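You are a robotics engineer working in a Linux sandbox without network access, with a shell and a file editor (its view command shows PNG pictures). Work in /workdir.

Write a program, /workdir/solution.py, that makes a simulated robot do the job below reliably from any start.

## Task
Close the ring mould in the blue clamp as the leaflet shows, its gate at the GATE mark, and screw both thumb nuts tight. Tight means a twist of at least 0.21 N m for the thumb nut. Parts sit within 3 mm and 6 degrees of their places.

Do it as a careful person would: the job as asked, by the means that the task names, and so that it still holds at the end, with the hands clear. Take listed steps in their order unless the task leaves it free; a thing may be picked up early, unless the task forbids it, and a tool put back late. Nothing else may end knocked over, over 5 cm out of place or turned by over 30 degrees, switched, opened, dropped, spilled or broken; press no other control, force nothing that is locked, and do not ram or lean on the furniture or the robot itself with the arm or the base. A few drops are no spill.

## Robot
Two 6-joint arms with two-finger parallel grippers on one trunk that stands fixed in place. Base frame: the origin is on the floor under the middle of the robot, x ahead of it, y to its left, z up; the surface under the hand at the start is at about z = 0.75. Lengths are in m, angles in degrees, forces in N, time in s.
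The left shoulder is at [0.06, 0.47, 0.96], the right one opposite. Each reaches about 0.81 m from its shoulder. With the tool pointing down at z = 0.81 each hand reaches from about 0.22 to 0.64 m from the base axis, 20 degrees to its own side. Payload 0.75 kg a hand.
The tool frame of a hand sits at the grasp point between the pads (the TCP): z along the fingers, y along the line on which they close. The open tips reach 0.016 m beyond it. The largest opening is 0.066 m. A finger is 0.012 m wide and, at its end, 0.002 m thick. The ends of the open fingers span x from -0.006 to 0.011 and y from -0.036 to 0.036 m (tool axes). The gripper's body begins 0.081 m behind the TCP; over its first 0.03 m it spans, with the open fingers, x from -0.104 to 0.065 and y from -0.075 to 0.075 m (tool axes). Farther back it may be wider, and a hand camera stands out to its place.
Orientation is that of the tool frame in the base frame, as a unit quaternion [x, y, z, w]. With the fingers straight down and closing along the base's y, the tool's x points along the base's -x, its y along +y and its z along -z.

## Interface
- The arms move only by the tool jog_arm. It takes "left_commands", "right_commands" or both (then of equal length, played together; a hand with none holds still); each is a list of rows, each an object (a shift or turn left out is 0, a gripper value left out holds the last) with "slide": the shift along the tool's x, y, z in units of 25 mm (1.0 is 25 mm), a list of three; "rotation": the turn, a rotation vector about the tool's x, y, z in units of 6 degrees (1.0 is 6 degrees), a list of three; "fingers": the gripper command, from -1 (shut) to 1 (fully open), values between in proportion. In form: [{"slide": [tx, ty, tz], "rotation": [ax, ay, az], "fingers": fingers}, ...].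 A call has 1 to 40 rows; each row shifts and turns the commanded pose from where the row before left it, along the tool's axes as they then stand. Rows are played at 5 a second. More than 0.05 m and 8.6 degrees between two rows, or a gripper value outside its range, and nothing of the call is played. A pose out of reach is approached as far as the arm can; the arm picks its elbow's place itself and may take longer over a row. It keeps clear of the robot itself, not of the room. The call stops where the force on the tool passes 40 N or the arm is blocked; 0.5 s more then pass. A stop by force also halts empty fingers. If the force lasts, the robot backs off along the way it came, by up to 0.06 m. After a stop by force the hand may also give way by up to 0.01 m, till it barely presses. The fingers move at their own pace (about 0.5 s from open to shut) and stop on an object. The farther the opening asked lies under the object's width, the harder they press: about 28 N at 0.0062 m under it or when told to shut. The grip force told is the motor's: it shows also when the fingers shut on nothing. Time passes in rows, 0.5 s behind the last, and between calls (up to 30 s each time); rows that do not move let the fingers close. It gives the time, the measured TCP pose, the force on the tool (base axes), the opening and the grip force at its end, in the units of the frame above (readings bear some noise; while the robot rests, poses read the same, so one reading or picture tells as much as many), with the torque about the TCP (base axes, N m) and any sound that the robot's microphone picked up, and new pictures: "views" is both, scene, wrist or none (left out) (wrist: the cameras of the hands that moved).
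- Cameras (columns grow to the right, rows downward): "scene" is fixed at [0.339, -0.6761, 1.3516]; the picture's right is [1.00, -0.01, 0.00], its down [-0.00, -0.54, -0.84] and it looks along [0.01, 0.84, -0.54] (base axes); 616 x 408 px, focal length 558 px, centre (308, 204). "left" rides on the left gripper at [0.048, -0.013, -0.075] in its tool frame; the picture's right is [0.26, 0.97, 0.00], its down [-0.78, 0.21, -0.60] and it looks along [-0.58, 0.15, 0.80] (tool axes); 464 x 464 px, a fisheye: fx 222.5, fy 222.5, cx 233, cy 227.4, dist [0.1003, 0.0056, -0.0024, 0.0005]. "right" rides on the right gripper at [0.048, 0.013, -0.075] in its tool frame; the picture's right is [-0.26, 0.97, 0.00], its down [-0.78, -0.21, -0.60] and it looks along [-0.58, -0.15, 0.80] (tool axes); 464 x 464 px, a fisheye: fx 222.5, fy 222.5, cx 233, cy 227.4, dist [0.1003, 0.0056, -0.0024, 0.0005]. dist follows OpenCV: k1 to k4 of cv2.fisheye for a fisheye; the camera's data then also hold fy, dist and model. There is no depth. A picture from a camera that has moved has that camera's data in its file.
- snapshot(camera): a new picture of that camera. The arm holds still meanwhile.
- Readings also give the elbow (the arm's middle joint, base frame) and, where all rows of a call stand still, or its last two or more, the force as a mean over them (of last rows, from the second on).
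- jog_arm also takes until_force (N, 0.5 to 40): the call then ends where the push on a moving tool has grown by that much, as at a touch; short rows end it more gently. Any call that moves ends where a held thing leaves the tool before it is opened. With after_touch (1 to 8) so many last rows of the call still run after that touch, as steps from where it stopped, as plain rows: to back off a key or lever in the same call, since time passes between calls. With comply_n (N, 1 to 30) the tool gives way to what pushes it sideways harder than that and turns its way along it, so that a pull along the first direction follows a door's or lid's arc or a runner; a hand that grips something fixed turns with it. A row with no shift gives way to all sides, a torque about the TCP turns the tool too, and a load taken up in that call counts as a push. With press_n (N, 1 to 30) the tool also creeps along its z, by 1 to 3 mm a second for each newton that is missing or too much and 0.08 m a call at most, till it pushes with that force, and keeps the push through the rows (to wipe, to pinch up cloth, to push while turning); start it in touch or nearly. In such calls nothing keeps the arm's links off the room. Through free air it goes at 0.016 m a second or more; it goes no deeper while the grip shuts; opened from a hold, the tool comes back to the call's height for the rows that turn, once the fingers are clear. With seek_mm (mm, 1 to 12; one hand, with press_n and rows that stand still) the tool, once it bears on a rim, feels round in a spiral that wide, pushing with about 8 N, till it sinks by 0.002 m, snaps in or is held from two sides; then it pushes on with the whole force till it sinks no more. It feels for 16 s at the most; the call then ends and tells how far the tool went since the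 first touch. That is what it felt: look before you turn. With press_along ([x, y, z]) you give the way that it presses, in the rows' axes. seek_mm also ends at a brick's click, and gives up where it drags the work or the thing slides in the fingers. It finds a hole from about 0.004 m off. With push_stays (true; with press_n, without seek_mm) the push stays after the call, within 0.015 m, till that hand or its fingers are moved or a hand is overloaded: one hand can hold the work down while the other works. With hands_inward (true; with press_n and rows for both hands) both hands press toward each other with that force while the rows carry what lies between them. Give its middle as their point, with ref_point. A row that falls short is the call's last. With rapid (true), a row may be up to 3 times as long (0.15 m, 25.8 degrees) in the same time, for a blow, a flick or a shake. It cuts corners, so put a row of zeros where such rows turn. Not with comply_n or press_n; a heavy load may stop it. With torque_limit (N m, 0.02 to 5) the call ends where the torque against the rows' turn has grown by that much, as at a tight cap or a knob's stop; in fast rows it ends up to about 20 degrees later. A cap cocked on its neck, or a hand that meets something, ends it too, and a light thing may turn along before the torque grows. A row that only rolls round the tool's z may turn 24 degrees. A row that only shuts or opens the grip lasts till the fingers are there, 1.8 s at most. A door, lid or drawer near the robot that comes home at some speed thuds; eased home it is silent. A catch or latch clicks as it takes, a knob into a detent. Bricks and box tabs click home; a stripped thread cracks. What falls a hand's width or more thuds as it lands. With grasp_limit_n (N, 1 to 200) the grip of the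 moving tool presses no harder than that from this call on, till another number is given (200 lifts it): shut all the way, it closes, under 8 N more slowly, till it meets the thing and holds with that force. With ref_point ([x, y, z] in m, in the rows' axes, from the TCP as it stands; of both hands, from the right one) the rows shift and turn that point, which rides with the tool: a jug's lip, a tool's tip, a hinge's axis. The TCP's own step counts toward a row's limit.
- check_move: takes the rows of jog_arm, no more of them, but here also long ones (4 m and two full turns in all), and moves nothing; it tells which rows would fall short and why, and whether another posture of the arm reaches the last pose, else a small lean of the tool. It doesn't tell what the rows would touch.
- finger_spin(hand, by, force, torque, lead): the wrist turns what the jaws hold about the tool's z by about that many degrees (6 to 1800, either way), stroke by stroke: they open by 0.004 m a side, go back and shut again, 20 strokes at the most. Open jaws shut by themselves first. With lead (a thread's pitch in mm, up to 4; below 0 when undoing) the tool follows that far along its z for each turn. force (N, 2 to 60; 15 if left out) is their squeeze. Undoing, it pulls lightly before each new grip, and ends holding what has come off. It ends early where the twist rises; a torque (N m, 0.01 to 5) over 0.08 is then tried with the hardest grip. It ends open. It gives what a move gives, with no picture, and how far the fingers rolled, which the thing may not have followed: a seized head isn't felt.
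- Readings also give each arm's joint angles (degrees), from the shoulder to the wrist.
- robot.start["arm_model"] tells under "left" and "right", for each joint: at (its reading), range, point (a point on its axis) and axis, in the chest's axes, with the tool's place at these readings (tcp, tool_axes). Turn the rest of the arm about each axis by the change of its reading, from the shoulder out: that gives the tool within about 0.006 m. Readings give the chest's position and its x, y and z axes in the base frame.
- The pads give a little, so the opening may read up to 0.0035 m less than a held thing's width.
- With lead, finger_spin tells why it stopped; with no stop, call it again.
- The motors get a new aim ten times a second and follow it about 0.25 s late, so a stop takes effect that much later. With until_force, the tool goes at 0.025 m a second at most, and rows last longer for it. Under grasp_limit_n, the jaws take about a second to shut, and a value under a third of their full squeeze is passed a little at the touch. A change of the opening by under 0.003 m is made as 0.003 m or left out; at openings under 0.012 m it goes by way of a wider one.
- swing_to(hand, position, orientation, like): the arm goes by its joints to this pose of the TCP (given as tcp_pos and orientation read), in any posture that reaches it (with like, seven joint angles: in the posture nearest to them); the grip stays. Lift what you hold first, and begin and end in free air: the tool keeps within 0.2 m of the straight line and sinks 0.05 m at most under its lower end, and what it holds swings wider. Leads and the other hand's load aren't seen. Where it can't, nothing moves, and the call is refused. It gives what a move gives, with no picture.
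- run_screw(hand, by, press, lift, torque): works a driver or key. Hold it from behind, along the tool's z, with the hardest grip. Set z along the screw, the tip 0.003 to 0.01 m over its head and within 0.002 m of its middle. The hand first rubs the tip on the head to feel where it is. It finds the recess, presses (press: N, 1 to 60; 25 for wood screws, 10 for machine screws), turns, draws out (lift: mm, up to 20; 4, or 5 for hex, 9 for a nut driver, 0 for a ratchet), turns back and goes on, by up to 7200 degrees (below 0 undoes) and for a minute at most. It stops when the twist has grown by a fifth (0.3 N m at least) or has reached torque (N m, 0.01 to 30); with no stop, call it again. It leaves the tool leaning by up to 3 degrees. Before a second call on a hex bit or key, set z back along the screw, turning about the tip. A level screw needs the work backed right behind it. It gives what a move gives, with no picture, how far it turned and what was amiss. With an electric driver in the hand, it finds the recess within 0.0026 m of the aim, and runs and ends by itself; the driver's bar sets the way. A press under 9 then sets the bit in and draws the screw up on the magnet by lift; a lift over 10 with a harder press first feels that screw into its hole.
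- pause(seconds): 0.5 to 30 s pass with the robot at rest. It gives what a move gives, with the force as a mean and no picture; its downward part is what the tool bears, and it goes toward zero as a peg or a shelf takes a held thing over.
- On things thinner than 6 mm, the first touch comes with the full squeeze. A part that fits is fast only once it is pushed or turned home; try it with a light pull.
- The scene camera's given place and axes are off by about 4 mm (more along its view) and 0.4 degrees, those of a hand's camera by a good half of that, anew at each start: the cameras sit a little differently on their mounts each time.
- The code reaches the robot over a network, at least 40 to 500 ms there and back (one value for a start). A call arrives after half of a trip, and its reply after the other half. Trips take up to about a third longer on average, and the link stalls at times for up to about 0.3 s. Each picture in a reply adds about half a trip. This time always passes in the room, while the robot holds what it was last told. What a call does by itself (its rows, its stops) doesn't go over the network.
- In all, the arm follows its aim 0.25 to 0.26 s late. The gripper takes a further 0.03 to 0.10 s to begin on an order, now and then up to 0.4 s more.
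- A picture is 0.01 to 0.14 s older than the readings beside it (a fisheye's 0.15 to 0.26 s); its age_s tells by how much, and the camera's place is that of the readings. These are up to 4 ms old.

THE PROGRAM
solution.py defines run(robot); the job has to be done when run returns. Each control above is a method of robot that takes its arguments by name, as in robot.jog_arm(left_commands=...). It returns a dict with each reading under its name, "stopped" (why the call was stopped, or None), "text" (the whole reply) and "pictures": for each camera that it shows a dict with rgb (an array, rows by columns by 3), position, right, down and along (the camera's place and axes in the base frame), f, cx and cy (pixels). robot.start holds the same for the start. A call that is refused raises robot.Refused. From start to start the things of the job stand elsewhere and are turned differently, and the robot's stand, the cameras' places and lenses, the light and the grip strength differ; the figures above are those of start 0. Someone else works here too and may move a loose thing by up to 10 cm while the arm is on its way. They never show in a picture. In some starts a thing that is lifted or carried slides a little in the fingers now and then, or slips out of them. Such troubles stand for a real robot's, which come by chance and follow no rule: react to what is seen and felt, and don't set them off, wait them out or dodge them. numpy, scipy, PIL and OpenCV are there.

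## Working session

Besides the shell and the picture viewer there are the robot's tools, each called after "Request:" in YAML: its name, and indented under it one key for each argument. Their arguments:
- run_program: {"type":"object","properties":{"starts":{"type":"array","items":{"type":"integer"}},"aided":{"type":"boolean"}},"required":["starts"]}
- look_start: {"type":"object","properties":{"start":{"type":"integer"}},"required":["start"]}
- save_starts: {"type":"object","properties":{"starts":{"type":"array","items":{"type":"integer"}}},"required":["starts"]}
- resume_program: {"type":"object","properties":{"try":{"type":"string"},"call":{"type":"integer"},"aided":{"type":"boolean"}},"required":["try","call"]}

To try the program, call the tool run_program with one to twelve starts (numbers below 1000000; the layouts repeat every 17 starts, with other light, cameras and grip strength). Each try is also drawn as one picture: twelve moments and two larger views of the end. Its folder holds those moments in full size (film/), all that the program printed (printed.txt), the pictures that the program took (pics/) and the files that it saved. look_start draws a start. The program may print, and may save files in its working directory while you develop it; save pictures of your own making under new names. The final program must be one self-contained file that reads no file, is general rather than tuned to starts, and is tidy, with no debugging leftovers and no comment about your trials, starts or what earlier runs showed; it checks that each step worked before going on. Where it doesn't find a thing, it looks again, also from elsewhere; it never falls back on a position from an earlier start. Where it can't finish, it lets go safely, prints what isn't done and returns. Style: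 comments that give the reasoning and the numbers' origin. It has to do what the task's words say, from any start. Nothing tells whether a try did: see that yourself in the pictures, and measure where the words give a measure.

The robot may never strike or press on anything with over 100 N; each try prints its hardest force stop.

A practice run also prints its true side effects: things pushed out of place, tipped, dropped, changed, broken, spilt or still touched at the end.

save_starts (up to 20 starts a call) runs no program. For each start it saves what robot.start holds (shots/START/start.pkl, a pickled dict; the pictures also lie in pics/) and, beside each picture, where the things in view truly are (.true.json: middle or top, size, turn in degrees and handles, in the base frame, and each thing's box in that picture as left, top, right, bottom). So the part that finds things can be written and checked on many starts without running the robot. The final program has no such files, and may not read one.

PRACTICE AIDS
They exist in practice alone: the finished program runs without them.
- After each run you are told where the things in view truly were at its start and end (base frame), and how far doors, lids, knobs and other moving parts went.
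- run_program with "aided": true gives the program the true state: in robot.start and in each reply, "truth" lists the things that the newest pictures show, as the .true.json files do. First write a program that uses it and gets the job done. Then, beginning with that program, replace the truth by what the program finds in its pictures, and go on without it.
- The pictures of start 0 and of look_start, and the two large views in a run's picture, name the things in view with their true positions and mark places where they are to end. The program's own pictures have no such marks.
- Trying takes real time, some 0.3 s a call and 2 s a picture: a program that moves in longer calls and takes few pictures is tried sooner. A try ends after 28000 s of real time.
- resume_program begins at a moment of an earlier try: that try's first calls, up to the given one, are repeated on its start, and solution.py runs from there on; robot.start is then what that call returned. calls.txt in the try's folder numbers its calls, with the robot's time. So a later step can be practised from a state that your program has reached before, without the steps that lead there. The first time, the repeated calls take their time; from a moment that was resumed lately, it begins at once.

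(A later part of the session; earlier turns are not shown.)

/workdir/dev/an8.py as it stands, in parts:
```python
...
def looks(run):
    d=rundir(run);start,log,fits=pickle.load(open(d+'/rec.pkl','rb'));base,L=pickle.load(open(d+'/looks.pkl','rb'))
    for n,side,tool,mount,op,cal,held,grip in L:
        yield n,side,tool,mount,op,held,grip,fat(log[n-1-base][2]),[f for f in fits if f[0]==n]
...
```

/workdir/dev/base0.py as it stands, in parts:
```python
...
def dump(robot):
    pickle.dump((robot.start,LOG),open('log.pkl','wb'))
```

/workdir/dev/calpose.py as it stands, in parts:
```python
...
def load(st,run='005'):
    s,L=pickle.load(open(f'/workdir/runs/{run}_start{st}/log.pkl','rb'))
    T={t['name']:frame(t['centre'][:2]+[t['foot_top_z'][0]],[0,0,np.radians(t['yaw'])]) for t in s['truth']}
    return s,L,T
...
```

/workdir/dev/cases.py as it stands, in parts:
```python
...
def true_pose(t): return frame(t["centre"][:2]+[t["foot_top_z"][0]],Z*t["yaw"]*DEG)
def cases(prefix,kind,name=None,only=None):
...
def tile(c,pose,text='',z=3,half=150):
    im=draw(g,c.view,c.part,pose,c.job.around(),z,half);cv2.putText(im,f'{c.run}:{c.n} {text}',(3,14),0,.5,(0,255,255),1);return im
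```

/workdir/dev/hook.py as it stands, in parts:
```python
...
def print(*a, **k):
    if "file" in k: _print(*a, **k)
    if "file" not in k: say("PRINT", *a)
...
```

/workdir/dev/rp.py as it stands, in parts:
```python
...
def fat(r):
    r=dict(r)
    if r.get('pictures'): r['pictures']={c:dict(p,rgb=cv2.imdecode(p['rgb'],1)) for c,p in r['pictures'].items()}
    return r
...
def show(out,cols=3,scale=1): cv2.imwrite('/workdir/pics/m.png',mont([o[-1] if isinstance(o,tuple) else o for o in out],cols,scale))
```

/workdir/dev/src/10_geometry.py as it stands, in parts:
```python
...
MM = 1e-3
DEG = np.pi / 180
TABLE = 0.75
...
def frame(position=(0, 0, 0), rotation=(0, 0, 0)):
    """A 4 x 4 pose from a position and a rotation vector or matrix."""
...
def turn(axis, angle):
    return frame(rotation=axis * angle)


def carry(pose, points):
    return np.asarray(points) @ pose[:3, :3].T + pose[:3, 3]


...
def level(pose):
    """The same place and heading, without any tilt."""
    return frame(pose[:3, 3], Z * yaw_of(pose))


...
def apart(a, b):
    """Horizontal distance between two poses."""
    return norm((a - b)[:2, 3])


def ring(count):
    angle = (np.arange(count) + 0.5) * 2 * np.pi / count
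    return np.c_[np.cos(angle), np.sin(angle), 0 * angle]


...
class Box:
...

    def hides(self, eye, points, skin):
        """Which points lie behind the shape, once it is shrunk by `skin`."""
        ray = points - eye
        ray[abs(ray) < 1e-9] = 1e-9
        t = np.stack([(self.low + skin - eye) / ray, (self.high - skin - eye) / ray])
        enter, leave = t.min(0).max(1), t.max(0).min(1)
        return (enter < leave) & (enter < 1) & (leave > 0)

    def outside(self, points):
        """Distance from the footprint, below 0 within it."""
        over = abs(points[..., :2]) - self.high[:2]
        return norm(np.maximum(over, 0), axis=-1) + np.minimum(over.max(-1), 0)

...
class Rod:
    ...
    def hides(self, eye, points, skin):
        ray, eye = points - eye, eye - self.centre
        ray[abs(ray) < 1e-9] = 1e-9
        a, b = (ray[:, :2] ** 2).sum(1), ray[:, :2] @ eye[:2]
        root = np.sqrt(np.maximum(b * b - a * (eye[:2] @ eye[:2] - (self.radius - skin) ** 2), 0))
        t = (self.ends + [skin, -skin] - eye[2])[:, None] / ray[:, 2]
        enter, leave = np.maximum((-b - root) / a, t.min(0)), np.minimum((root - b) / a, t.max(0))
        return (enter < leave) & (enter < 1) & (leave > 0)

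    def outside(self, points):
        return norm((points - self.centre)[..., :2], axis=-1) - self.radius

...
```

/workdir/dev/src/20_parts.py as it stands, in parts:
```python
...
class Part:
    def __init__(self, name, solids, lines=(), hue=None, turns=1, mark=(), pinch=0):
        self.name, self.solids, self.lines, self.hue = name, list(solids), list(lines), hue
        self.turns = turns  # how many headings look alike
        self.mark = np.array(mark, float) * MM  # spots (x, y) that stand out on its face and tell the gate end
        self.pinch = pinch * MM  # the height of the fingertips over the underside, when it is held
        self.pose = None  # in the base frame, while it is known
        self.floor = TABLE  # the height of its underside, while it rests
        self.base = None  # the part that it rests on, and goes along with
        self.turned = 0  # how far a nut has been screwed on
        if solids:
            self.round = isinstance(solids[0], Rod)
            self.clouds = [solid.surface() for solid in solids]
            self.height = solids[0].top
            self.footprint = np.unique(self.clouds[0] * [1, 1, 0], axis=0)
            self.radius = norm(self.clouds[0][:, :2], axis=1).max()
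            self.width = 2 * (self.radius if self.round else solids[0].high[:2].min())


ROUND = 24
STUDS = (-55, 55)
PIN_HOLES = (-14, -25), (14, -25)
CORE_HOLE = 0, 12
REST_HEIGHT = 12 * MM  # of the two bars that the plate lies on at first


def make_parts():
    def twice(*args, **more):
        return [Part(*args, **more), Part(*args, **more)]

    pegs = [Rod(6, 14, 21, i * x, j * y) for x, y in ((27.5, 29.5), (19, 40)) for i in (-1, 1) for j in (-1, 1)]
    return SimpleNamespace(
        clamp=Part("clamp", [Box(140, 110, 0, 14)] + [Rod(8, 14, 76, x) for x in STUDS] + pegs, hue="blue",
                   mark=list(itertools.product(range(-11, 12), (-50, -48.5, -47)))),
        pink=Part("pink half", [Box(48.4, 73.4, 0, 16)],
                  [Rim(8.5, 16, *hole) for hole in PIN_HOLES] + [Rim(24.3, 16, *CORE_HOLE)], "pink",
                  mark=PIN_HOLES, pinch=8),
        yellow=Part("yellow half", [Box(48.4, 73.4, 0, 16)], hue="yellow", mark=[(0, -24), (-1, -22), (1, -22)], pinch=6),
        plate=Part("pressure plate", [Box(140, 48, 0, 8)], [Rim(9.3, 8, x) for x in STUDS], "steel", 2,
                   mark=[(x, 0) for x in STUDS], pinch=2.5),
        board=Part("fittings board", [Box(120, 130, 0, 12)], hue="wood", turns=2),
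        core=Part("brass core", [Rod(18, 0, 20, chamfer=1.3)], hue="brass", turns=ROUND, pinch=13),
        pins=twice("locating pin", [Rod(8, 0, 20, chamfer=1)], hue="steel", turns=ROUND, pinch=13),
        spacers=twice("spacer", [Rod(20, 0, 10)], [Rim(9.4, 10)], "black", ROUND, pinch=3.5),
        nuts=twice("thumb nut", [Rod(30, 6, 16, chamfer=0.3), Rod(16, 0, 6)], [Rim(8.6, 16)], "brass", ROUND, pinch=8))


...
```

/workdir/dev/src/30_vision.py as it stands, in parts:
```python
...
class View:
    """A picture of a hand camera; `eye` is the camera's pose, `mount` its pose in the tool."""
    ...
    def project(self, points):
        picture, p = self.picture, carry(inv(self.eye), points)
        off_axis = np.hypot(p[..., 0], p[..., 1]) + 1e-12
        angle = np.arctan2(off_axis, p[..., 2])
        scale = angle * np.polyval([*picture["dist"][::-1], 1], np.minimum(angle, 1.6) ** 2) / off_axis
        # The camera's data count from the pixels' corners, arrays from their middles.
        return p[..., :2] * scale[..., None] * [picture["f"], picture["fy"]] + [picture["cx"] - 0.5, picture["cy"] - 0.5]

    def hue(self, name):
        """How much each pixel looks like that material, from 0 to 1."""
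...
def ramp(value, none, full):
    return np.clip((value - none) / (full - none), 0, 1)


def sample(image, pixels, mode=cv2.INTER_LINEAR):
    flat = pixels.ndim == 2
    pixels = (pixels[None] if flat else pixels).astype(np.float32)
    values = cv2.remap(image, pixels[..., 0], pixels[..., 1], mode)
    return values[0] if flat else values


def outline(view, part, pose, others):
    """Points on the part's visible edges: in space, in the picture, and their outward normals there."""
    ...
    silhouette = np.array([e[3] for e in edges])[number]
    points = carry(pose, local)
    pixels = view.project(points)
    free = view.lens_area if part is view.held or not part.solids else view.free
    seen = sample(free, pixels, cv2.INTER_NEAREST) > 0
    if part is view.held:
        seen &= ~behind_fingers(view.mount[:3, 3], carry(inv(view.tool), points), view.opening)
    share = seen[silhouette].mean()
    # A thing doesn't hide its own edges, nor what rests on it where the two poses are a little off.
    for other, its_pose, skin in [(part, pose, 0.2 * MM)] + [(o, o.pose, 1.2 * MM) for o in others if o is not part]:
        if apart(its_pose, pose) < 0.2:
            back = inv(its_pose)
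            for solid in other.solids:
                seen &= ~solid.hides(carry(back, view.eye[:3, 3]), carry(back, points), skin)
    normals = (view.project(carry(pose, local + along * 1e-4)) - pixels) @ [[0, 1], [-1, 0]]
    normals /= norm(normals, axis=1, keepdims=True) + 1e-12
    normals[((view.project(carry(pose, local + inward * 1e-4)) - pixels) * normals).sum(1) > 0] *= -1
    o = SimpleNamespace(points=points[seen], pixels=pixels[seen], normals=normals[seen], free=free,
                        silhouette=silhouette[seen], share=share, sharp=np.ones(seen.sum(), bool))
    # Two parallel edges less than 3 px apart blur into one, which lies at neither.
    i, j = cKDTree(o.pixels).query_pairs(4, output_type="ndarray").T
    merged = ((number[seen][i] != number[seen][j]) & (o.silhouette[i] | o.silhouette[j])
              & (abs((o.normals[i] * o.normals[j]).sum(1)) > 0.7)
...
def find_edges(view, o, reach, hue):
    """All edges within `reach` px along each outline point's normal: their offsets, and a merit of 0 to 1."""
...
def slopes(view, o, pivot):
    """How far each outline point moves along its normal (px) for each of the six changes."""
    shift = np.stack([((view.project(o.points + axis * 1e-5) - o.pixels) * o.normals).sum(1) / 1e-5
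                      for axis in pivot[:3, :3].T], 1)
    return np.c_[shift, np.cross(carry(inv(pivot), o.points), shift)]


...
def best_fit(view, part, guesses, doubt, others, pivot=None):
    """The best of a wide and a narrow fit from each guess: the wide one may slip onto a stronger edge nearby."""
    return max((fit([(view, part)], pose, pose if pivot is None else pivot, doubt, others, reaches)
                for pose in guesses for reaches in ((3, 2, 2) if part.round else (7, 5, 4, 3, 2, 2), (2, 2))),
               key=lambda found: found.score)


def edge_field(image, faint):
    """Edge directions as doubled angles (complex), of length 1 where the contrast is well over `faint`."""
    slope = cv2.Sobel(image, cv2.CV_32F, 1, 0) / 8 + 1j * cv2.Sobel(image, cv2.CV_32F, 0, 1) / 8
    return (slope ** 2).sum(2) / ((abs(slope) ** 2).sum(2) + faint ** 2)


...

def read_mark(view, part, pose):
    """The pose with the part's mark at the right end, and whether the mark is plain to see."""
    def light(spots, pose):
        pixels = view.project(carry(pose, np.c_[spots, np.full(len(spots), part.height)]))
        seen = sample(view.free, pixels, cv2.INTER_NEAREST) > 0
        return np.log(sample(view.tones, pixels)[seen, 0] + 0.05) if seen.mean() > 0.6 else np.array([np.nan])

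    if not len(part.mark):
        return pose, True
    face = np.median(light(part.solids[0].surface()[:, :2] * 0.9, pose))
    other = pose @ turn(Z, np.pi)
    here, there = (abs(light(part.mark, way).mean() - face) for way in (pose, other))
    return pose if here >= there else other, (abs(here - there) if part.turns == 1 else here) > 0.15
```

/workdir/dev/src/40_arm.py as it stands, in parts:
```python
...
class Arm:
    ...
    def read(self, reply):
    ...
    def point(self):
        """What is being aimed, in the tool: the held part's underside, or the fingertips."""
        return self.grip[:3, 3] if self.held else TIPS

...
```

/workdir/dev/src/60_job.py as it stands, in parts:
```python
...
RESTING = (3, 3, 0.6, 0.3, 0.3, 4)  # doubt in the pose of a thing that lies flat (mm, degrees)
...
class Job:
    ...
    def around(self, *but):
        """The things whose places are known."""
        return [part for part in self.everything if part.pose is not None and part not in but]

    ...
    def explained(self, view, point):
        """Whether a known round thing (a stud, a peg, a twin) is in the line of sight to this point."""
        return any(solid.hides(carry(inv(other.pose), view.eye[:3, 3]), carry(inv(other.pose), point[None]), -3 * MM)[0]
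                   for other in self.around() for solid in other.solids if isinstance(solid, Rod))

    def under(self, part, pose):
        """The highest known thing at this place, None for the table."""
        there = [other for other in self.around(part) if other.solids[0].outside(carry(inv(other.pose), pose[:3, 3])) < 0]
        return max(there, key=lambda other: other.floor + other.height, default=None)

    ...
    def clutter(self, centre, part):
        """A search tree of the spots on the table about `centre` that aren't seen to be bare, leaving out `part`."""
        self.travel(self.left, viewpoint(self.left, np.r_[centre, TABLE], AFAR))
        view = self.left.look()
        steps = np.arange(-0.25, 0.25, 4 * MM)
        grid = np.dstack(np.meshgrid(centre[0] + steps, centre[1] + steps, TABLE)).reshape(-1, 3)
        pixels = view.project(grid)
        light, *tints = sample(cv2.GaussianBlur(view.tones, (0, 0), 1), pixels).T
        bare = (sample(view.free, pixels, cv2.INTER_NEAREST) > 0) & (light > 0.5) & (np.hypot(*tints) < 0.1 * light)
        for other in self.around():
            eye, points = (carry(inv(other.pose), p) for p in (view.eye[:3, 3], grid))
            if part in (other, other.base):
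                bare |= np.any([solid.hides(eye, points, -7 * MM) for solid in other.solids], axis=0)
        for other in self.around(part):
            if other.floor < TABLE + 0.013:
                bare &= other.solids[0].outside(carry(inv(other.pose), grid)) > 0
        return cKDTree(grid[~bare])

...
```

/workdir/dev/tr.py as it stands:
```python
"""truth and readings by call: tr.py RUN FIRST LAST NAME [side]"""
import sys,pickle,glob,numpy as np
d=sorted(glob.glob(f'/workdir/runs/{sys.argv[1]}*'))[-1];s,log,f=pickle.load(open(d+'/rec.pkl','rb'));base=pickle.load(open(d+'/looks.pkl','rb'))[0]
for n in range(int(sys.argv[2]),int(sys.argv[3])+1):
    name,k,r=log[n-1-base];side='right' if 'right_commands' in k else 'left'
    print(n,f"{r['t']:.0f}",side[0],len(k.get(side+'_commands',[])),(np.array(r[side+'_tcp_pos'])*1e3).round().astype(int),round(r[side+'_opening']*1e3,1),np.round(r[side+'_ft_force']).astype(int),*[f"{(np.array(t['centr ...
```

```bash
cd /workdir; grep -n "" runs/035_start24/dev.log | grep -A60 "===== 8" | grep -v "\] line\|fingers [1-9]" | cut -d: -f2- | cut -c1-130 | head -42; python3 dev/tr.py 035_start24 246 247 plate;  python3 dev/tr.py 035_start24 246 246 clamp; python3 dev/tr.py 035_start24 254 255 plate
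```

```text
[227] ===== 8 putting in a pressure plate t=466
[230] take pressure plate left cost 5.7 lean 40 [-42.4   77.26  31.08 -20.39  36.09  31.96]
[233]   fit search pressure plate 0.65
[233]   fit pressure plate share 0.80 match 0.97 score 0.79 [-0.83  0.39  1.09  0.01 -0.23  0.99]
[235] settle True [-1.16 -0.19 -0.59]
[236]   fit search pressure plate 0.55
[236]   fit pressure plate share 1.00 match 0.76 score 0.63 [ 0.14  0.15  1.19  0.04 -0.24  0.  ]
[237] settle True [-0.67 -0.6  -1.85]
[241] settle True [ 0.3  -0.15  0.59]
[243] fingers 0.0 -> 47.3
[248]   fit pressure plate share 0.98 match 0.86 score 0.70 [0.09 0.08 0.07 0.13 0.14 0.18]
[248]   fit search clamp 0.08
[248]   fit clamp share 0.65 match 0.81 score 0.58 [-6.19 -0.12 -0.23 -0.01 -0.04 -0.36]
[251] settle True [ 0.82 -0.61  0.57]
[252]   fit pressure plate share 0.97 match 0.81 score 0.68 [ 0.16 -0.04 -0.03  0.41 -0.03  0.03]
[252]   fit search clamp 0.10
[252]   fit clamp share 0.68 match 0.92 score 0.88 [-0.05  0.16 -0.25 -0.01 -0.04  0.25]
[254] settle True [0.78 0.16 0.3 ]
[257] sink left 30.69
[259]   fit pressure plate share 0.97 match 0.84 score 0.66 [ 0.07  0.02  0.03  0.07 -0.03 -0.  ]
[259]   fit search clamp 0.09
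[259]   fit clamp share 0.61 match 0.92 score 0.89 [-16.61   0.24  -0.5   -0.03  -0.     0.05]
[261] settle True [ 0.07  0.26 -0.76]
[264] sink left 30.64
[266]   fit pressure plate share 0.98 match 0.80 score 0.63 [-0.29  0.03 -0.21 -0.34  1.08 -0.  ]
[266]   fit search clamp 0.08
[266]   fit clamp share 0.61 match 0.83 score 0.58 [-16.47  -0.05  -0.29  -0.01  -0.03  -0.47]
[267] settle True [-0.76 -0.3  -0.63]
[270] sink left 30.71
246 506 l 24 [419 135 873] 47.3 [ 4 -4 -3] [436 132 858]y-16t1 [561 -47 756]y-61t0 
247 507 l 2 [418 134 865] 47.3 [-2  4  0] [435 131 850]y-16t0 [561 -47 756]y-61t0 
246 506 l 24 [419 135 873] 47.3 [ 4 -4 -3] [436 131 788]y-16t0 
254 516 l 2 [412 135 847] 47.3 [-1  3 -1] [429 132 832]y-16t0 [561 -47 756]y-61t0 
255 517 l 2 [414 134 845] 47.3 [0 0 2] [431 131 830]y-16t0 [561 -47 756]y-61t0 
```

```bash
cd /workdir/dev; cp -r src /tmp/src_ctx5; python3 - <<'E'
import re
def sub(f,a,b,n=1):
    s=open('src/'+f).read();assert s.count(a)>=1,(f,a);s=s.replace(a,b) if n==0 else s.replace(a,b,n);open('src/'+f,'w').write(s)
G='10_geometry.py'
sub(G,'''    def hides(self, eye, points, skin):
        """Which points lie behind the shape, once it is shrunk by `skin`."""
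        ray = points - eye
        ray[abs(ray) < 1e-9] = 1e-9
        t = np.stack([(self.low + skin - eye) / ray, (self.high - skin - eye) / ray])''','''    def hides(self, eye, points, wider, taller):
        """Which points lie behind the shape, once it has grown by so much at its sides and at its ends."""
        ray, growth = points - eye, np.array([wider, wider, taller])
        ray[abs(ray) < 1e-9] = 1e-9
        t = np.stack([(self.low - growth - eye) / ray, (self.high + growth - eye) / ray])''')
sub(G,'def hides(self, eye, points, skin):','def hides(self, eye, points, wider, taller):')
sub(G,'(self.radius - skin)','(self.radius + wider)')
sub(G,'[skin, -skin]','[-taller, taller]')
P='20_parts.py'
sub(P,'''            self.width = 2 * (self.radius if self.round else solids[0].high[:2].min())
''','''            self.width = 2 * (self.radius if self.round else solids[0].high[:2].min())

    def rests_on(self, other):
        return self.base is not None and (self.base is other or self.base.rests_on(other))

    def hides(self, pose, eye, points, wider, taller):
        """Which points lie behind the part if it is at `pose`; all are given in the base frame."""
        eye, points = carry(inv(pose), eye), carry(inv(pose), points)
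        return np.any([solid.hides(eye, points, wider, taller) for solid in self.solids], axis=0)
''')
V='30_vision.py'
sub(V,'''    # A thing doesn't hide its own edges, nor what rests on it where the two poses are a little off.
    for other, its_pose, skin in [(part, pose, 0.2 * MM)] + [(o, o.pose, 1.2 * MM) for o in others if o is not part]:
        if apart(its_pose, pose) < 0.2:
            back = inv(its_pose)
            for solid in other.solids:
                seen &= ~solid.hides(carry(back, view.eye[:3, 3]), carry(back, points), skin)
''','''    if part.solids:
        seen &= ~part.hides(pose, view.eye[:3, 3], points, -0.2 * MM, -0.2 * MM)
    for other in others:
        if other is not part:
            its_pose = pose @ inv(part.pose) @ other.pose if other.rests_on(part) else other.pose
            # An edge just beside a nearer one is lost in it; but a thing doesn't hide what rests on it.
            if apart(its_pose, pose) < 0.2:
                seen &= ~other.hides(its_pose, view.eye[:3, 3], points, 1.2 * MM, -1 * MM)
''')
J='60_job.py'
sub(J,'''        return any(solid.hides(carry(inv(other.pose), view.eye[:3, 3]), carry(inv(other.pose), point[None]), -3 * MM)[0]
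                   for other in self.around() for solid in other.solids if isinstance(solid, Rod))''','''        return any(solid.hides(carry(inv(other.pose), view.eye[:3, 3]), carry(inv(other.pose), point[None]), 3 * MM, 3 * MM)[0]
                   for other in self.around() for solid in other.solids if isinstance(solid, Rod))''')
sub(J,'''            eye, points = (carry(inv(other.pose), p) for p in (view.eye[:3, 3], grid))
            if part in (other, other.base):
                bare |= np.any([solid.hides(eye, points, -7 * MM) for solid in other.solids], axis=0)
''','''            if other is part or other.rests_on(part):
                bare |= other.hides(other.pose, view.eye[:3, 3], grid, 7 * MM, 7 * MM)
''')
E
cat > b1.py <<'E'
from cases import *
# residual of the clamp's (and board's) bottom edges in mm of height, with the pose fitted to the other edges
R={}
for name in 'clamp','board','pink','yellow':
  R=[]
  for k,c in enumerate(cases('035','confirm',name)):
    if name=='clamp' and k%3: continue
    part=c.part;flat=level(part.pose);flat[2,3]=part.floor
    if part.floor>0.751: continue
    f=best_fit(c.view,part,[flat],(3,3,.1,.1,.1,4),c.job.around())
    if f.match<0.5: continue
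    o=outline(c.view,part,f.pose,c.job.around());off,mer=find_edges(c.view,o,3,part.hue);b=mer.argmax(1);d=off[np.arange(len(b)),b];m=mer.max(1)
    low=(carry(inv(f.pose),o.points)[:,2]<1e-4)&o.sharp&(m>.3)
    sl=slopes(c.view,o,f.pose)[:,2]*MM
    if low.sum()>15: R.append((np.median(d[low]/sl[low]),np.median(d[low]),np.median(sl[low]),f.change[2]/MM))
  R=np.array(R);print(name,len(R));len(R) and print(np.percentile(R,[10,25,50,75,90],axis=0))
E
time python3 b1.py
```

```text
clamp 20
[[ 0.51 -2.47 -0.76 -0.08]
 [ 2.47 -2.13 -0.5   0.03]
 [ 3.29 -1.51 -0.31  0.06]
 [ 7.11 -0.95 -0.23  0.12]
 [ 8.95 -0.2  -0.22  0.27]]
board 2
[[ 0.14 -0.06 -0.41  0.04]
 [ 0.14 -0.05 -0.4   0.04]
 [ 0.14 -0.05 -0.39  0.04]
 [ 0.14 -0.05 -0.37  0.04]
 [ 0.14 -0.05 -0.36  0.04]]
pink 10
[[-0.13 -0.09 -0.94  0.  ]
 [-0.03 -0.07 -0.9   0.07]
 [ 0.05 -0.04 -0.63  0.21]
 [ 0.1   0.02 -0.59  0.47]
 [ 0.2   0.08 -0.54  0.66]]
yellow 1
[[16.76 -2.78 -0.17  0.51]
 [16.76 -2.78 -0.17  0.51]
 [16.76 -2.78 -0.17  0.51]
 [16.76 -2.78 -0.17  0.51]
 [16.76 -2.78 -0.17  0.51]]
real	0m27.261s
user	0m27.055s
sys	0m0.332s
```

```bash
cd /workdir/dev; sed -i 's/Box(140, 110, 0, 14)/Box(140, 110, 2, 14)/' src/20_parts.py; cat > b1.py <<'E'
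from cases import *
R=[];T=[];last=0
for c in cases('035','confirm','clamp'):
    part=c.part;flat=level(part.pose);flat[2,3]=TABLE
    if c.run=='24' and c.n>248: continue
    f=best_fit(c.view,part,[flat],RESTING,c.job.around())
    d=(f.pose-flat)[:3,3]/MM
    R.append((f.match,f.score,f.share))
    if f.match<0.8:
        print(c.run,c.n,c.result,c.view.held and c.view.held.name,f'{f.match:.2f} {f.score:.2f} {f.share:.2f}',d)
        if len(T)<6 and (not T or c.run!=last): T.append(tile(c,f.pose,f'{f.match:.2f}',2,330));last=c.run
R=np.array(R);print(len(R),np.percentile(R,[1,5,25,50,75],axis=0))
show(T,3,0.7)
E
time python3 b1.py | tail -50
```

```text
19 487 True thumb nut 0.78 0.75 0.82 [ 0.15 -0.06  0.13]
20 676 True None 0.70 0.55 0.69 [-1.88  0.12 -0.04]
21 311 True None 0.74 0.58 0.86 [0.29 0.39 0.2 ]
21 336 True None 0.78 0.60 0.87 [0.32 0.14 0.18]
21 682 True None 0.77 0.68 0.66 [-0.1  -0.37  0.28]
23 564 False None 0.78 0.64 0.68 [-2.13  0.08  0.35]
23 574 True None 0.79 0.64 0.68 [-1.73  0.27  0.22]
23 582 True None 0.78 0.65 0.67 [-1.86 -0.37  0.22]
25 156 True locating pin 0.79 0.76 0.84 [ 0.51 -0.21  1.06]
27 127 True locating pin 0.79 0.75 0.82 [-1.51  0.68  0.  ]
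28 376 True None 0.77 0.70 1.00 [-0.49  0.43 -0.29]
28 565 True None 0.71 0.56 0.69 [-0.83  0.31  0.08]
28 574 True None 0.78 0.57 0.69 [-0.39 -0.1   0.35]
28 597 True None 0.77 0.69 0.71 [-0.22  0.49  0.18]
28 603 True None 0.77 0.68 0.70 [ 0.2  -0.14  0.22]
28 609 True None 0.78 0.69 0.70 [-0.04  0.29  0.19]
28 616 True None 0.78 0.69 0.69 [-0.29 -0.11  0.16]
422 [[0.77 0.58 0.54]
 [0.82 0.64 0.6 ]
 [0.99 0.78 0.71]
 [1.   0.89 0.78]
 [1.   0.94 0.87]]
real	0m25.364s
user	0m25.384s
sys	0m0.136s
```

```bash
cd /workdir/dev; cat > pinset.py <<'E'
"""all recorded views with a standing pin in sight"""
from cases import *
def views(prefix):
    for d in sorted(glob.glob(f'/workdir/runs/{prefix}*')):
        start,log,_=pickle.load(open(d+'/rec.pkl','rb'));base,L=pickle.load(open(d+'/looks.pkl','rb'));run=d.split('start')[-1]
        for n,side,tool,mount,op,cal,held,grip in L:
            if not cal: continue
            r=log[n-1-base][2];yield run,n,r,side,tool,mount,op,held
if __name__=='__main__':
    out=[];cnt={}
    for run,n,r,side,tool,mount,op,held in list(views('035'))+list(views('034')):
        pins=[t for t in r.get('truth') or [] if t['name']=='locating pin' and t['tilt']<8]
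        eye=tool@mount;keep=[]
        for t in pins:
            P=true_pose(t);z=P[2,3];kind='table' if z<0.753 else 'board' if z<0.76 else 'pink' if abs(z-0.771)<0.002 else None
            if kind is None or norm((eye-P)[:3,3])>0.3 or held=='locating pin' and apart(tool,P)<0.02: continue
            if kind=='pink' and any(u['name']=='yellow mould half' and norm(np.array(u['centre'][:2])-P[:2,3])<0.06 for u in r['truth']): continue
            keep.append((kind,P))
        if not keep: continue
        key=(run,keep[0][0]);cnt[key]=cnt.get(key,0)+1
        if not any(k=='table' for k,_ in keep) and cnt[key]>10: continue
        out.append((run,n,r,side,tool,mount,op,held,keep))
    pickle.dump(out,open('/tmp/pinset.pkl','wb'));print(len(out))
E
python3 pinset.py
cat > b4.py <<'E'
from cases import *
S=pickle.load(open('/tmp/pinset.pkl','rb'))
def discs(view,z,centre,radius,mode):
    cell=0.7*MM
    def grid(half):
        steps=np.arange(-int(half/cell),int(half/cell)+1)*cell
        return np.dstack([*np.meshgrid(steps,steps),np.zeros((len(steps),)*2)])
    plane=grid(radius+7*MM);px=view.project(plane+[centre[0],centre[1],z])
    rgb=sample(view.rgb,px);seen=sample(view.free,px,cv2.INTER_NEAREST)
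    im=np.log(np.maximum(rgb[...,2],0)+0.1)*1.0
    if mode==1: im=2*im-np.log(np.maximum(rgb[...,0],0)+0.1)
    k=grid(6.5*MM);mean=lambda img,m:cv2.filter2D(img.astype(np.float32),-1,(m/m.sum()).astype(np.float32))
    r=norm(k,axis=2)
    inside=mean(im,r<2.8*MM)
    outs=np.array([mean(im,(norm(k-4.8*MM*d,axis=2)<1.6*MM)&(r>3.8*MM)) for d in ring(8)])
    c=inside-outs.max(0);m=inside-outs.mean(0)
    tint=np.hypot(*[mean(t,r<2.5*MM) for t in (rgb[...,0]-rgb[...,1],(rgb[...,0]+rgb[...,1])/2-rgb[...,2])])/(mean(rgb.mean(2),r<2.5*MM)+.1)
    ok=(mean(seen,r<5.5*MM)>0.95)&(norm(plane,axis=2)<radius)
    return plane+[centre[0],centre[1],z],c*ok,m*ok,tint,mean(rgb.mean(2),r<2.5*MM),outs
R={}
for run,n,r,side,tool,mount,op,held,keep in S:
    view=View(fat(r)['pictures'][side],tool,mount,op)
    for kind,P in keep:
        px=view.project(P[:3,3][None]+[0,0,.02])[0]
        if not (20<px[0]<440 and 20<px[1]<390) or not cv2.erode(view.free,np.ones((25,25),np.uint8))[int(px[1]),int(px[0])]: continue
        if held: continue
        row=[]
        for mode in 0,1:
            pl,c,m,tint,light,outs=discs(view,P[2,3]+.0197,P[:2,3],7*MM,mode);at=np.unravel_index(np.where(c>0,m,0).argmax(),c.shape)
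            row+=[c[at],m[at],norm((pl[at]-P[:3,3])[:2])/MM]
        R.setdefault(kind,[]).append(row+[tint[at],light[at]])
        if kind=='table' and row[0]<0.1: print(run,n,np.array(R[kind][-1]),round(norm((view.eye-P)[:3,3]),2))
for k,v in R.items(): print(k,len(v));print(np.percentile(v,[2,10,50,90,98],axis=0))
E
time python3 b4.py
```

```text
334
26 232 [0.08 0.19 2.97 0.06 0.18 2.97 0.03 1.  ] 0.16
27 369 [0.09 0.29 2.21 0.07 0.26 2.21 0.02 1.27] 0.3
board 137
[[ 0.    0.    0.7   0.    0.    0.7   0.    0.91]
 [-0.    0.    1.57 -0.   -0.    1.98  0.02  1.01]
 [ 0.44  0.62  4.2   0.79  1.01  4.26  0.03  1.3 ]
 [ 0.75  0.92 19.8   1.12  1.31 19.8   0.38  1.74]
 [ 0.85  0.99 19.8   1.24  1.42 19.8   0.42  1.85]]
pink 125
[[ 0.03  0.22  1.48  0.    0.    1.4   0.01  0.86]
 [ 0.1   0.26  1.98  0.    0.    1.98  0.02  0.94]
 [ 0.18  0.33  3.13  0.39  0.6   3.5   0.03  1.1 ]
 [ 0.38  0.5   5.87  0.67  0.82 19.8   0.44  1.39]
 [ 0.42  0.55  6.75  0.73  0.87 19.8   0.57  1.61]]
table 88
[[0.1  0.27 1.4  0.08 0.25 1.4  0.01 1.14]
 [0.19 0.31 1.57 0.19 0.31 1.57 0.01 1.24]
 [0.38 0.47 3.13 0.37 0.47 3.13 0.02 1.4 ]
 [0.49 0.57 4.08 0.53 0.61 4.08 0.04 1.63]
 [0.52 0.63 4.48 0.55 0.72 4.48 0.08 1.65]]
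real	0m14.671s
user	0m14.727s
sys	0m0.096s
```

```bash
cd /workdir/dev; python3 - <<'E'
s=open('b4.py').read();open('b5.py','w').write(s[:s.index('R={}')]+'''
T=[];TP=[];FP=[]
for c in cases('035','spot','locating'):
    if not c.arm.calibrated and c.n<40: continue
    centre,radius,_=c.args
    for floor in TABLE,TABLE+.006:
        pl,cc,m,tint,light,outs=discs(c.view,floor+.0197,centre,min(radius,0.16),1)
        sc=cc*(tint<0.12)*(pl[...,0]>0.23)*(pl[...,0]<0.68)
        for k in range(6):
            at=np.unravel_index(sc.argmax(),sc.shape);v=sc[at];p=pl[at];sc[norm(pl-p,axis=2)<5*MM]=0
            if v<0.06: break
            base=c.job.under(c.part,frame(p))
            if (base is not None)!=(floor>TABLE) or base not in (None,c.job.parts.board): continue
            ray=p-c.view.eye[:3,3];far=p+ray*(TABLE-p[2])/ray[2]
            true=[t for t in c.all if t['name']=='locating pin' and norm(c.view.project(true_pose(t)[:3,3][None]+[0,0,.02])[0]-c.view.project(p[None])[0])<8]
            row=[v,m[at],tint[at],light[at],np.ptp(outs[:,at[0],at[1]])]
            if true: TP.append(row);continue
            if c.job.explained(c.view,far): continue
            FP.append(row);x,y=c.view.project(p[None])[0];h=24
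            im=cv2.resize(cv2.getRectSubPix(c.view.picture['rgb'][:,:,::-1],(2*h,2*h),(float(x),float(y))),None,fx=3,fy=3,interpolation=cv2.INTER_CUBIC)
            cv2.putText(im,f'{c.run}:{c.n} {v:.2f} {m[at]:.2f}',(3,14),0,.45,(0,255,255),1);T.append((v,im))
print(len(TP),np.percentile(TP,[0,5,50,100],axis=0));print(len(FP),np.percentile(FP,[0,50,90,100],axis=0))
T.sort(key=lambda t:-t[0]);show([t[1] for t in T[:30]],10)
''')
E
time python3 b5.py
```

```text
95 [[0.12 0.26 0.01 1.03 0.04]
 [0.24 0.3  0.01 1.18 0.09]
 [0.49 0.54 0.02 1.43 0.22]
 [1.26 1.38 0.11 1.87 0.5 ]]
167 [[0.06 0.12 0.01 0.11 0.05]
 [0.21 0.33 0.03 0.67 0.26]
 [0.45 0.58 0.06 0.83 0.48]
 [1.3  1.43 0.1  1.82 1.01]]
real	0m44.501s
user	0m44.515s
sys	0m0.476s
```

View /workdir/pics/m.png

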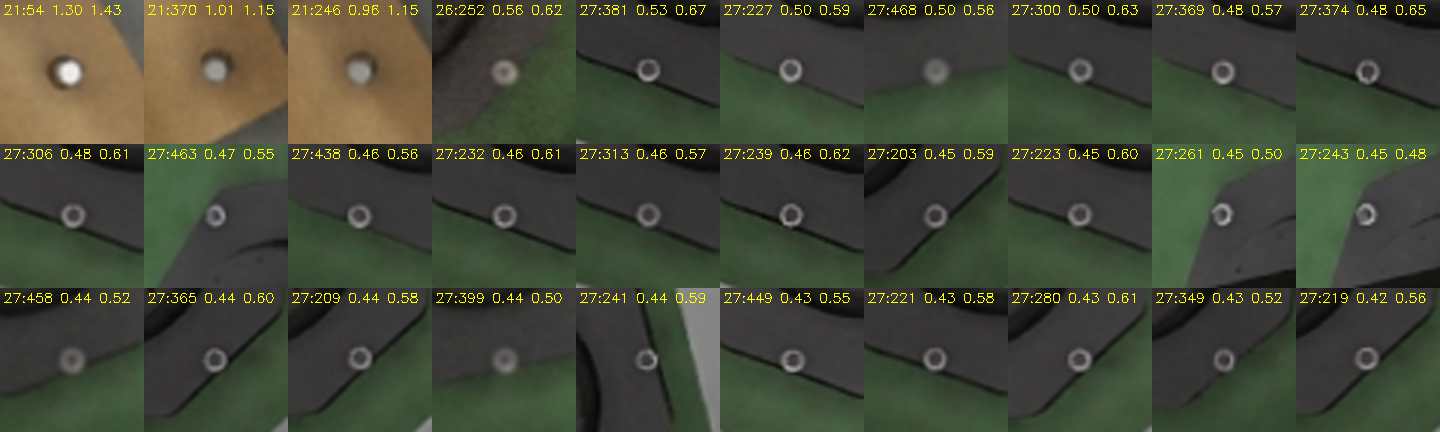

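```bash
cd /workdir/dev; cat > b6.py <<'E'
from pinset import *
T=[];acc={}
xs=np.arange(0.12,0.8,0.003);ys=np.arange(-0.35,0.6,0.003)
grid=np.dstack([*np.meshgrid(xs,ys[::-1]),np.full((len(ys),len(xs)),TABLE)])
for run,n,r,side,tool,mount,op,held in list(views('034'))+list(views('035')):
    if n>100 or tool[2,3]<0.87: continue
    v=View(fat(r)['pictures'][side],tool,mount,op);px=v.project(grid)
    w=sample(v.free,px,cv2.INTER_NEAREST)*(carry(inv(v.eye),grid)[...,2]>0)/norm(grid-v.eye[:3,3],axis=2)**6
    a=acc.setdefault(run,[np.zeros(grid.shape),np.zeros(grid.shape[:2])]);b=w>a[1];a[0][b]=sample(v.rgb,px)[b];a[1][b]=w[b]
for run,(im,w) in acc.items():
    im=np.ascontiguousarray(np.clip(im*130,0,255).astype(np.uint8)[...,::-1])
    for x in .2,.25,.3: im[::6,int((x-.12)/.003)]=(0,0,255)
    im[int(.6/.003),::6]=(0,0,255)
    cv2.putText(im,run,(3,14),0,.5,(0,255,255),1);T.append(im)
show(T,6)
E
time python3 b6.py
```

```text
real	0m7.726s
user	0m7.590s
sys	0m0.288s
```

View /workdir/pics/m.png

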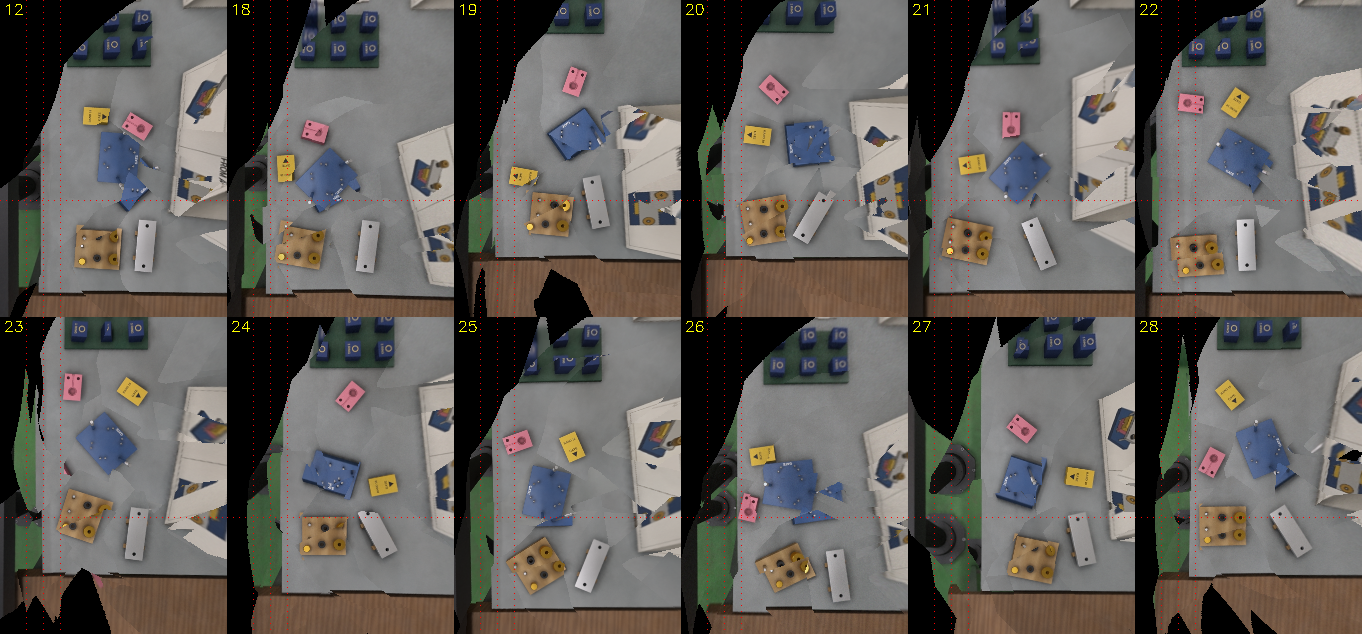

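```bash
cd /workdir/dev; python3 - <<'E'
def sub(f,a,b):
    s=open('src/'+f).read();assert s.count(a)==1,(f,a,s.count(a));open('src/'+f,'w').write(s.replace(a,b))
V='30_vision.py'
s=open('src/'+V).read();a=s.index('def edge_field');b=s.index('def read_mark')
open('src/'+V,'w').write(s[:a]+'''def grid(half, cell):
    steps = np.arange(-int(half / cell), int(half / cell) + 1) * cell
    return np.dstack([*np.meshgrid(steps, steps), np.zeros((len(steps),) * 2)])


def correlate(image, kernel):
    return cv2.filter2D(image.astype(np.float32), -1, kernel.astype(np.float32), borderType=cv2.BORDER_CONSTANT)


def face_likeness(view, part, pixels, cell, yaws):
    """For each heading, how well the outline and colour of the part's upper face fit at each place of a plane."""
    seen = sample(view.free, pixels, cv2.INTER_NEAREST)
    colour, tones = sample(view.hue(part.hue), pixels) * seen, sample(view.tones, pixels)
    slope = cv2.Sobel(tones, cv2.CV_32F, 1, 0) / 8 + 1j * cv2.Sobel(tones, cv2.CV_32F, 0, 1) / 8
    # Edge directions as doubled angles, of length 1 where the contrast is well over the grain's.
    field = (slope ** 2).sum(2) / ((abs(slope) ** 2).sum(2) + 0.03 ** 2) * cv2.erode(seen, np.ones((3, 3), np.uint8))
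    for yaw in yaws:
        distance = part.solids[0].outside(carry(turn(Z, -yaw), grid(part.radius + 3 * cell, cell)))
        rows, columns = np.gradient(distance, cell)
        border = np.exp(-0.5 * (distance / (0.8 * cell)) ** 2)
        border, face = border / border.sum(), (distance < 0) / (distance < 0).sum()
        normal = (columns + 1j * rows) ** 2 * border
        edges = correlate(field.real, normal.real) + correlate(field.imag, normal.imag)
        yield (edges / np.maximum(correlate(seen, border), 0.6)
               * correlate(colour, face) / np.maximum(correlate(seen, face), 0.5))


def pin_likeness(view, part, pixels, cell, yaws):
    """The same for a standing pin. Its flank mirrors the ground and is lost in it, so only its end is sought:
    a grey disc that is lighter than the table, and bluer than wood or pink, on every side."""
    def mean(image, spot=(0, 0, 0), radius=2.8 * MM):
        inside = norm(grid(7 * MM, cell) - spot, axis=2) < radius
        return correlate(image, inside / inside.sum())

    red, _, blue = np.moveaxis(np.log(sample(view.rgb, pixels) + 0.1), 2, 0)
    light, *tints = np.moveaxis(mean(sample(view.tones, pixels)), 2, 0)
    shine = 2 * blue - red
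    contrast = mean(shine) - np.array([mean(shine, spot, 1.5 * MM) for spot in ring(8) * 5.1 * MM])
    plain = ((light > 0.75) & (np.hypot(*tints) < 0.15 * light) & (mean(red, radius=7 * MM) > -0.35)
             & (mean(sample(view.free, pixels, cv2.INTER_NEAREST), radius=6 * MM) > 0.95))
    # The faintest pins have a mean contrast of 0.18, and 0.06 on their worst side.
    yield plain * ramp(contrast.min(0), 0, 0.08) * (0.8 * ramp(contrast.mean(0), 0, 0.25) + 0.2 * contrast.mean(0))


def search(view, part, floor, centre, radius, yaw=None, count=3):
    """The likeliest places of an upright part whose underside is at height `floor`: (likeness, pose), best first.

    The picture is mapped onto the plane of the part's upper face, where that has its true size and form.
    """
    cell = 0.7 * MM if part.mirrors else 1 * MM if part.round else 2 * MM
    plane = grid(radius + part.radius + 5 * cell, cell)
    pixels = view.project(plane + [centre[0], centre[1], floor + part.height])
    yaws = [yaw or 0] if part.round else np.arange(0, 180, 3) * DEG if yaw is None else yaw + np.arange(-8, 9, 2) * DEG
    scores = list((pin_likeness if part.mirrors else face_likeness)(view, part, pixels, cell, yaws))
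    best, heading = np.max(scores, 0) * (norm(plane, axis=2) <= radius), np.argmax(scores, 0)
    found = []
    for _ in range(count):
        at = np.unravel_index(best.argmax(), best.shape)
        found.append((best[at], frame(plane[at] + [centre[0], centre[1], floor], Z * yaws[heading[at]])))
        best[norm(plane - plane[at], axis=2) < max(part.radius / 3, 5 * MM)] = 0
    return found


'''+s[b:])
P='20_parts.py'
sub(P,'''        self.pose = None  #''','''        self.mirrors = hue == "steel" and turns == ROUND  # the pins
        self.pose = None  #''')
E
cat > b4.py <<'E'
from cases import *
S=pickle.load(open('/tmp/pinset.pkl','rb'));pin=make_parts().pins[0]
R={};T=[]
for run,n,r,side,tool,mount,op,held,keep in S:
    if held or n<60 and side=='right': continue
    view=View(fat(r)['pictures'][side],tool,mount,op)
    for kind,P in keep:
        px=view.project(P[:3,3][None]+[0,0,.02])[0]
        if not (20<px[0]<440 and 20<px[1]<390) or not cv2.erode(view.free,np.ones((25,25),np.uint8))[int(px[1]),int(px[0])]: continue
        if norm((view.eye-P)[:3,3])>0.26: continue
        like,pose=search(view,pin,P[2,3],P[:2,3],12*MM,None,2)[0];second=search(view,pin,P[2,3],P[:2,3],12*MM,None,2)[1][0]
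        R.setdefault(kind,[]).append([like,second,apart(pose,P)/MM])
        if like<0.66 or second>0.3:
            x,y=px;h=24;im=cv2.resize(cv2.getRectSubPix(view.picture['rgb'][:,:,::-1],(2*h,2*h),(float(x),float(y))),None,fx=3,fy=3,interpolation=cv2.INTER_CUBIC)
            cv2.putText(im,f'{run}:{n} {like:.2f} {second:.2f}',(3,14),0,.45,(0,255,255),1);T.append(im)
for k,v in R.items(): print(k,len(v));print(np.percentile(v,[2,10,50,90,98],axis=0).T)
show(T[:30],10)
E
time python3 b4.py
```

```text
board 88
[[ 0.    0.2   0.99  1.04  1.07]
 [ 0.   -0.   -0.    0.    0.  ]
 [ 1.29  2.18  4.14 11.92 26.73]]
pink 122
[[ 0.    0.01  0.92  0.96  0.97]
 [ 0.    0.    0.    0.    0.32]
 [ 1.4   1.98  3.5  24.75 26.73]]
table 80
[[0.86 0.86 0.9  0.92 0.94]
 [0.   0.   0.   0.01 0.02]
 [1.4  1.57 3.32 3.97 4.48]]
real	0m13.658s
user	0m13.716s
sys	0m0.100s
```

View /workdir/pics/m.png

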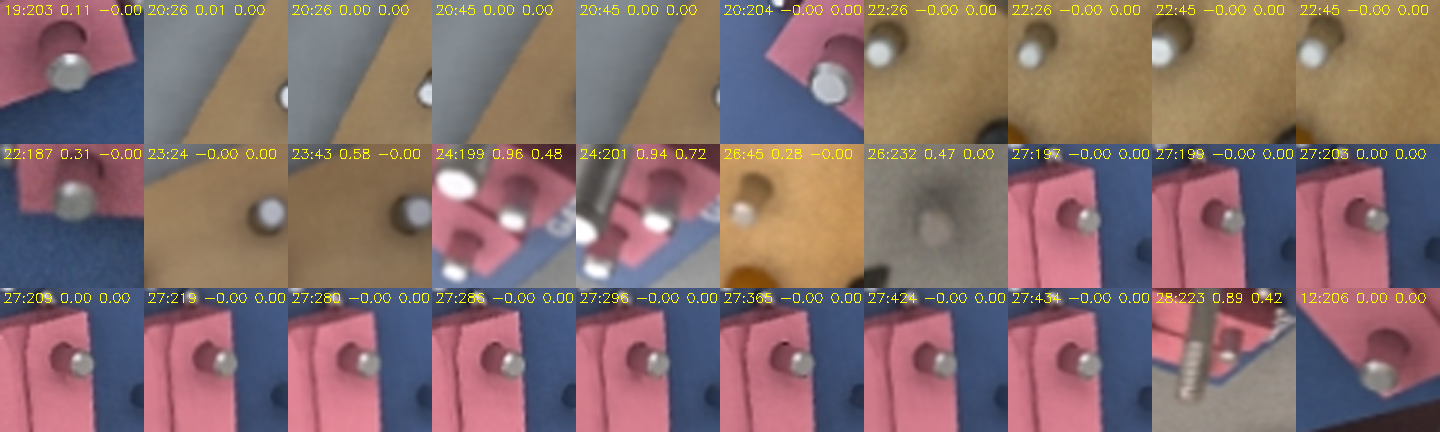

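```bash
cd /workdir/dev; python3 - <<'E'
V='30_vision.py'
s=open('src/'+V).read();a=s.index('def pin_likeness');b=s.index('def search')
open('src/'+V,'w').write(s[:a]+'''def pin_likeness(view, part, pixels, cell, yaws):
    """The same for a standing pin. Its flank mirrors the ground and is lost in it, so only its end is sought:
    a grey disc, with something darker or coloured on every side."""
    def mean(image, radius, spot=0):
        inside = norm(grid(7 * MM, cell) - spot, axis=2) < radius
        return correlate(image, inside / inside.sum())

    tones, seen = sample(view.tones, pixels), sample(view.free, pixels, cv2.INTER_NEAREST)
    disc = mean(tones, 2.8 * MM)
    light = np.maximum(disc[..., 0], 0.1)
    steps = disc - np.array([mean(tones, 1.5 * MM, spot) for spot in ring(8) * 5.1 * MM])
    contrast = (steps[..., 0] + norm(steps[..., 1:], axis=3)) / light
    # The screws in the robot's dark stand, which shows beyond the table's edge, are told apart by their darkness.
    plain = ((light > 0.75) & (mean(tones[..., 0], 7 * MM) > 0.6) & (norm(disc[..., 1:], axis=2) < 0.15 * light)
             & (mean(seen, 6 * MM) > 0.95))
    # The faintest pins have a mean contrast of 0.16, and 0.07 on their worst side.
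    yield plain * ramp(contrast.min(0), 0.02, 0.08) * (0.8 * ramp(contrast.mean(0), 0, 0.2) + 0.2 * contrast.mean(0))


'''+s[b:])
E
sed -i 's/if held or n<60 and side==.right.: continue/if held or n<50: continue/' b4.py; time python3 b4.py
```

```text
board 60
[[0.89 0.9  0.91 0.94 0.95]
 [0.   0.   0.   0.   0.  ]
 [0.75 1.4  3.57 5.79 6.6 ]]
pink 122
[[0.9  0.9  0.91 0.93 0.93]
 [0.   0.   0.   0.   0.88]
 [1.57 2.21 3.5  5.89 6.89]]
table 80
[[0.86 0.86 0.89 0.9  0.91]
 [0.   0.   0.   0.   0.  ]
 [1.4  1.57 3.5  4.08 4.48]]
real	0m14.634s
user	0m14.662s
sys	0m0.124s
```

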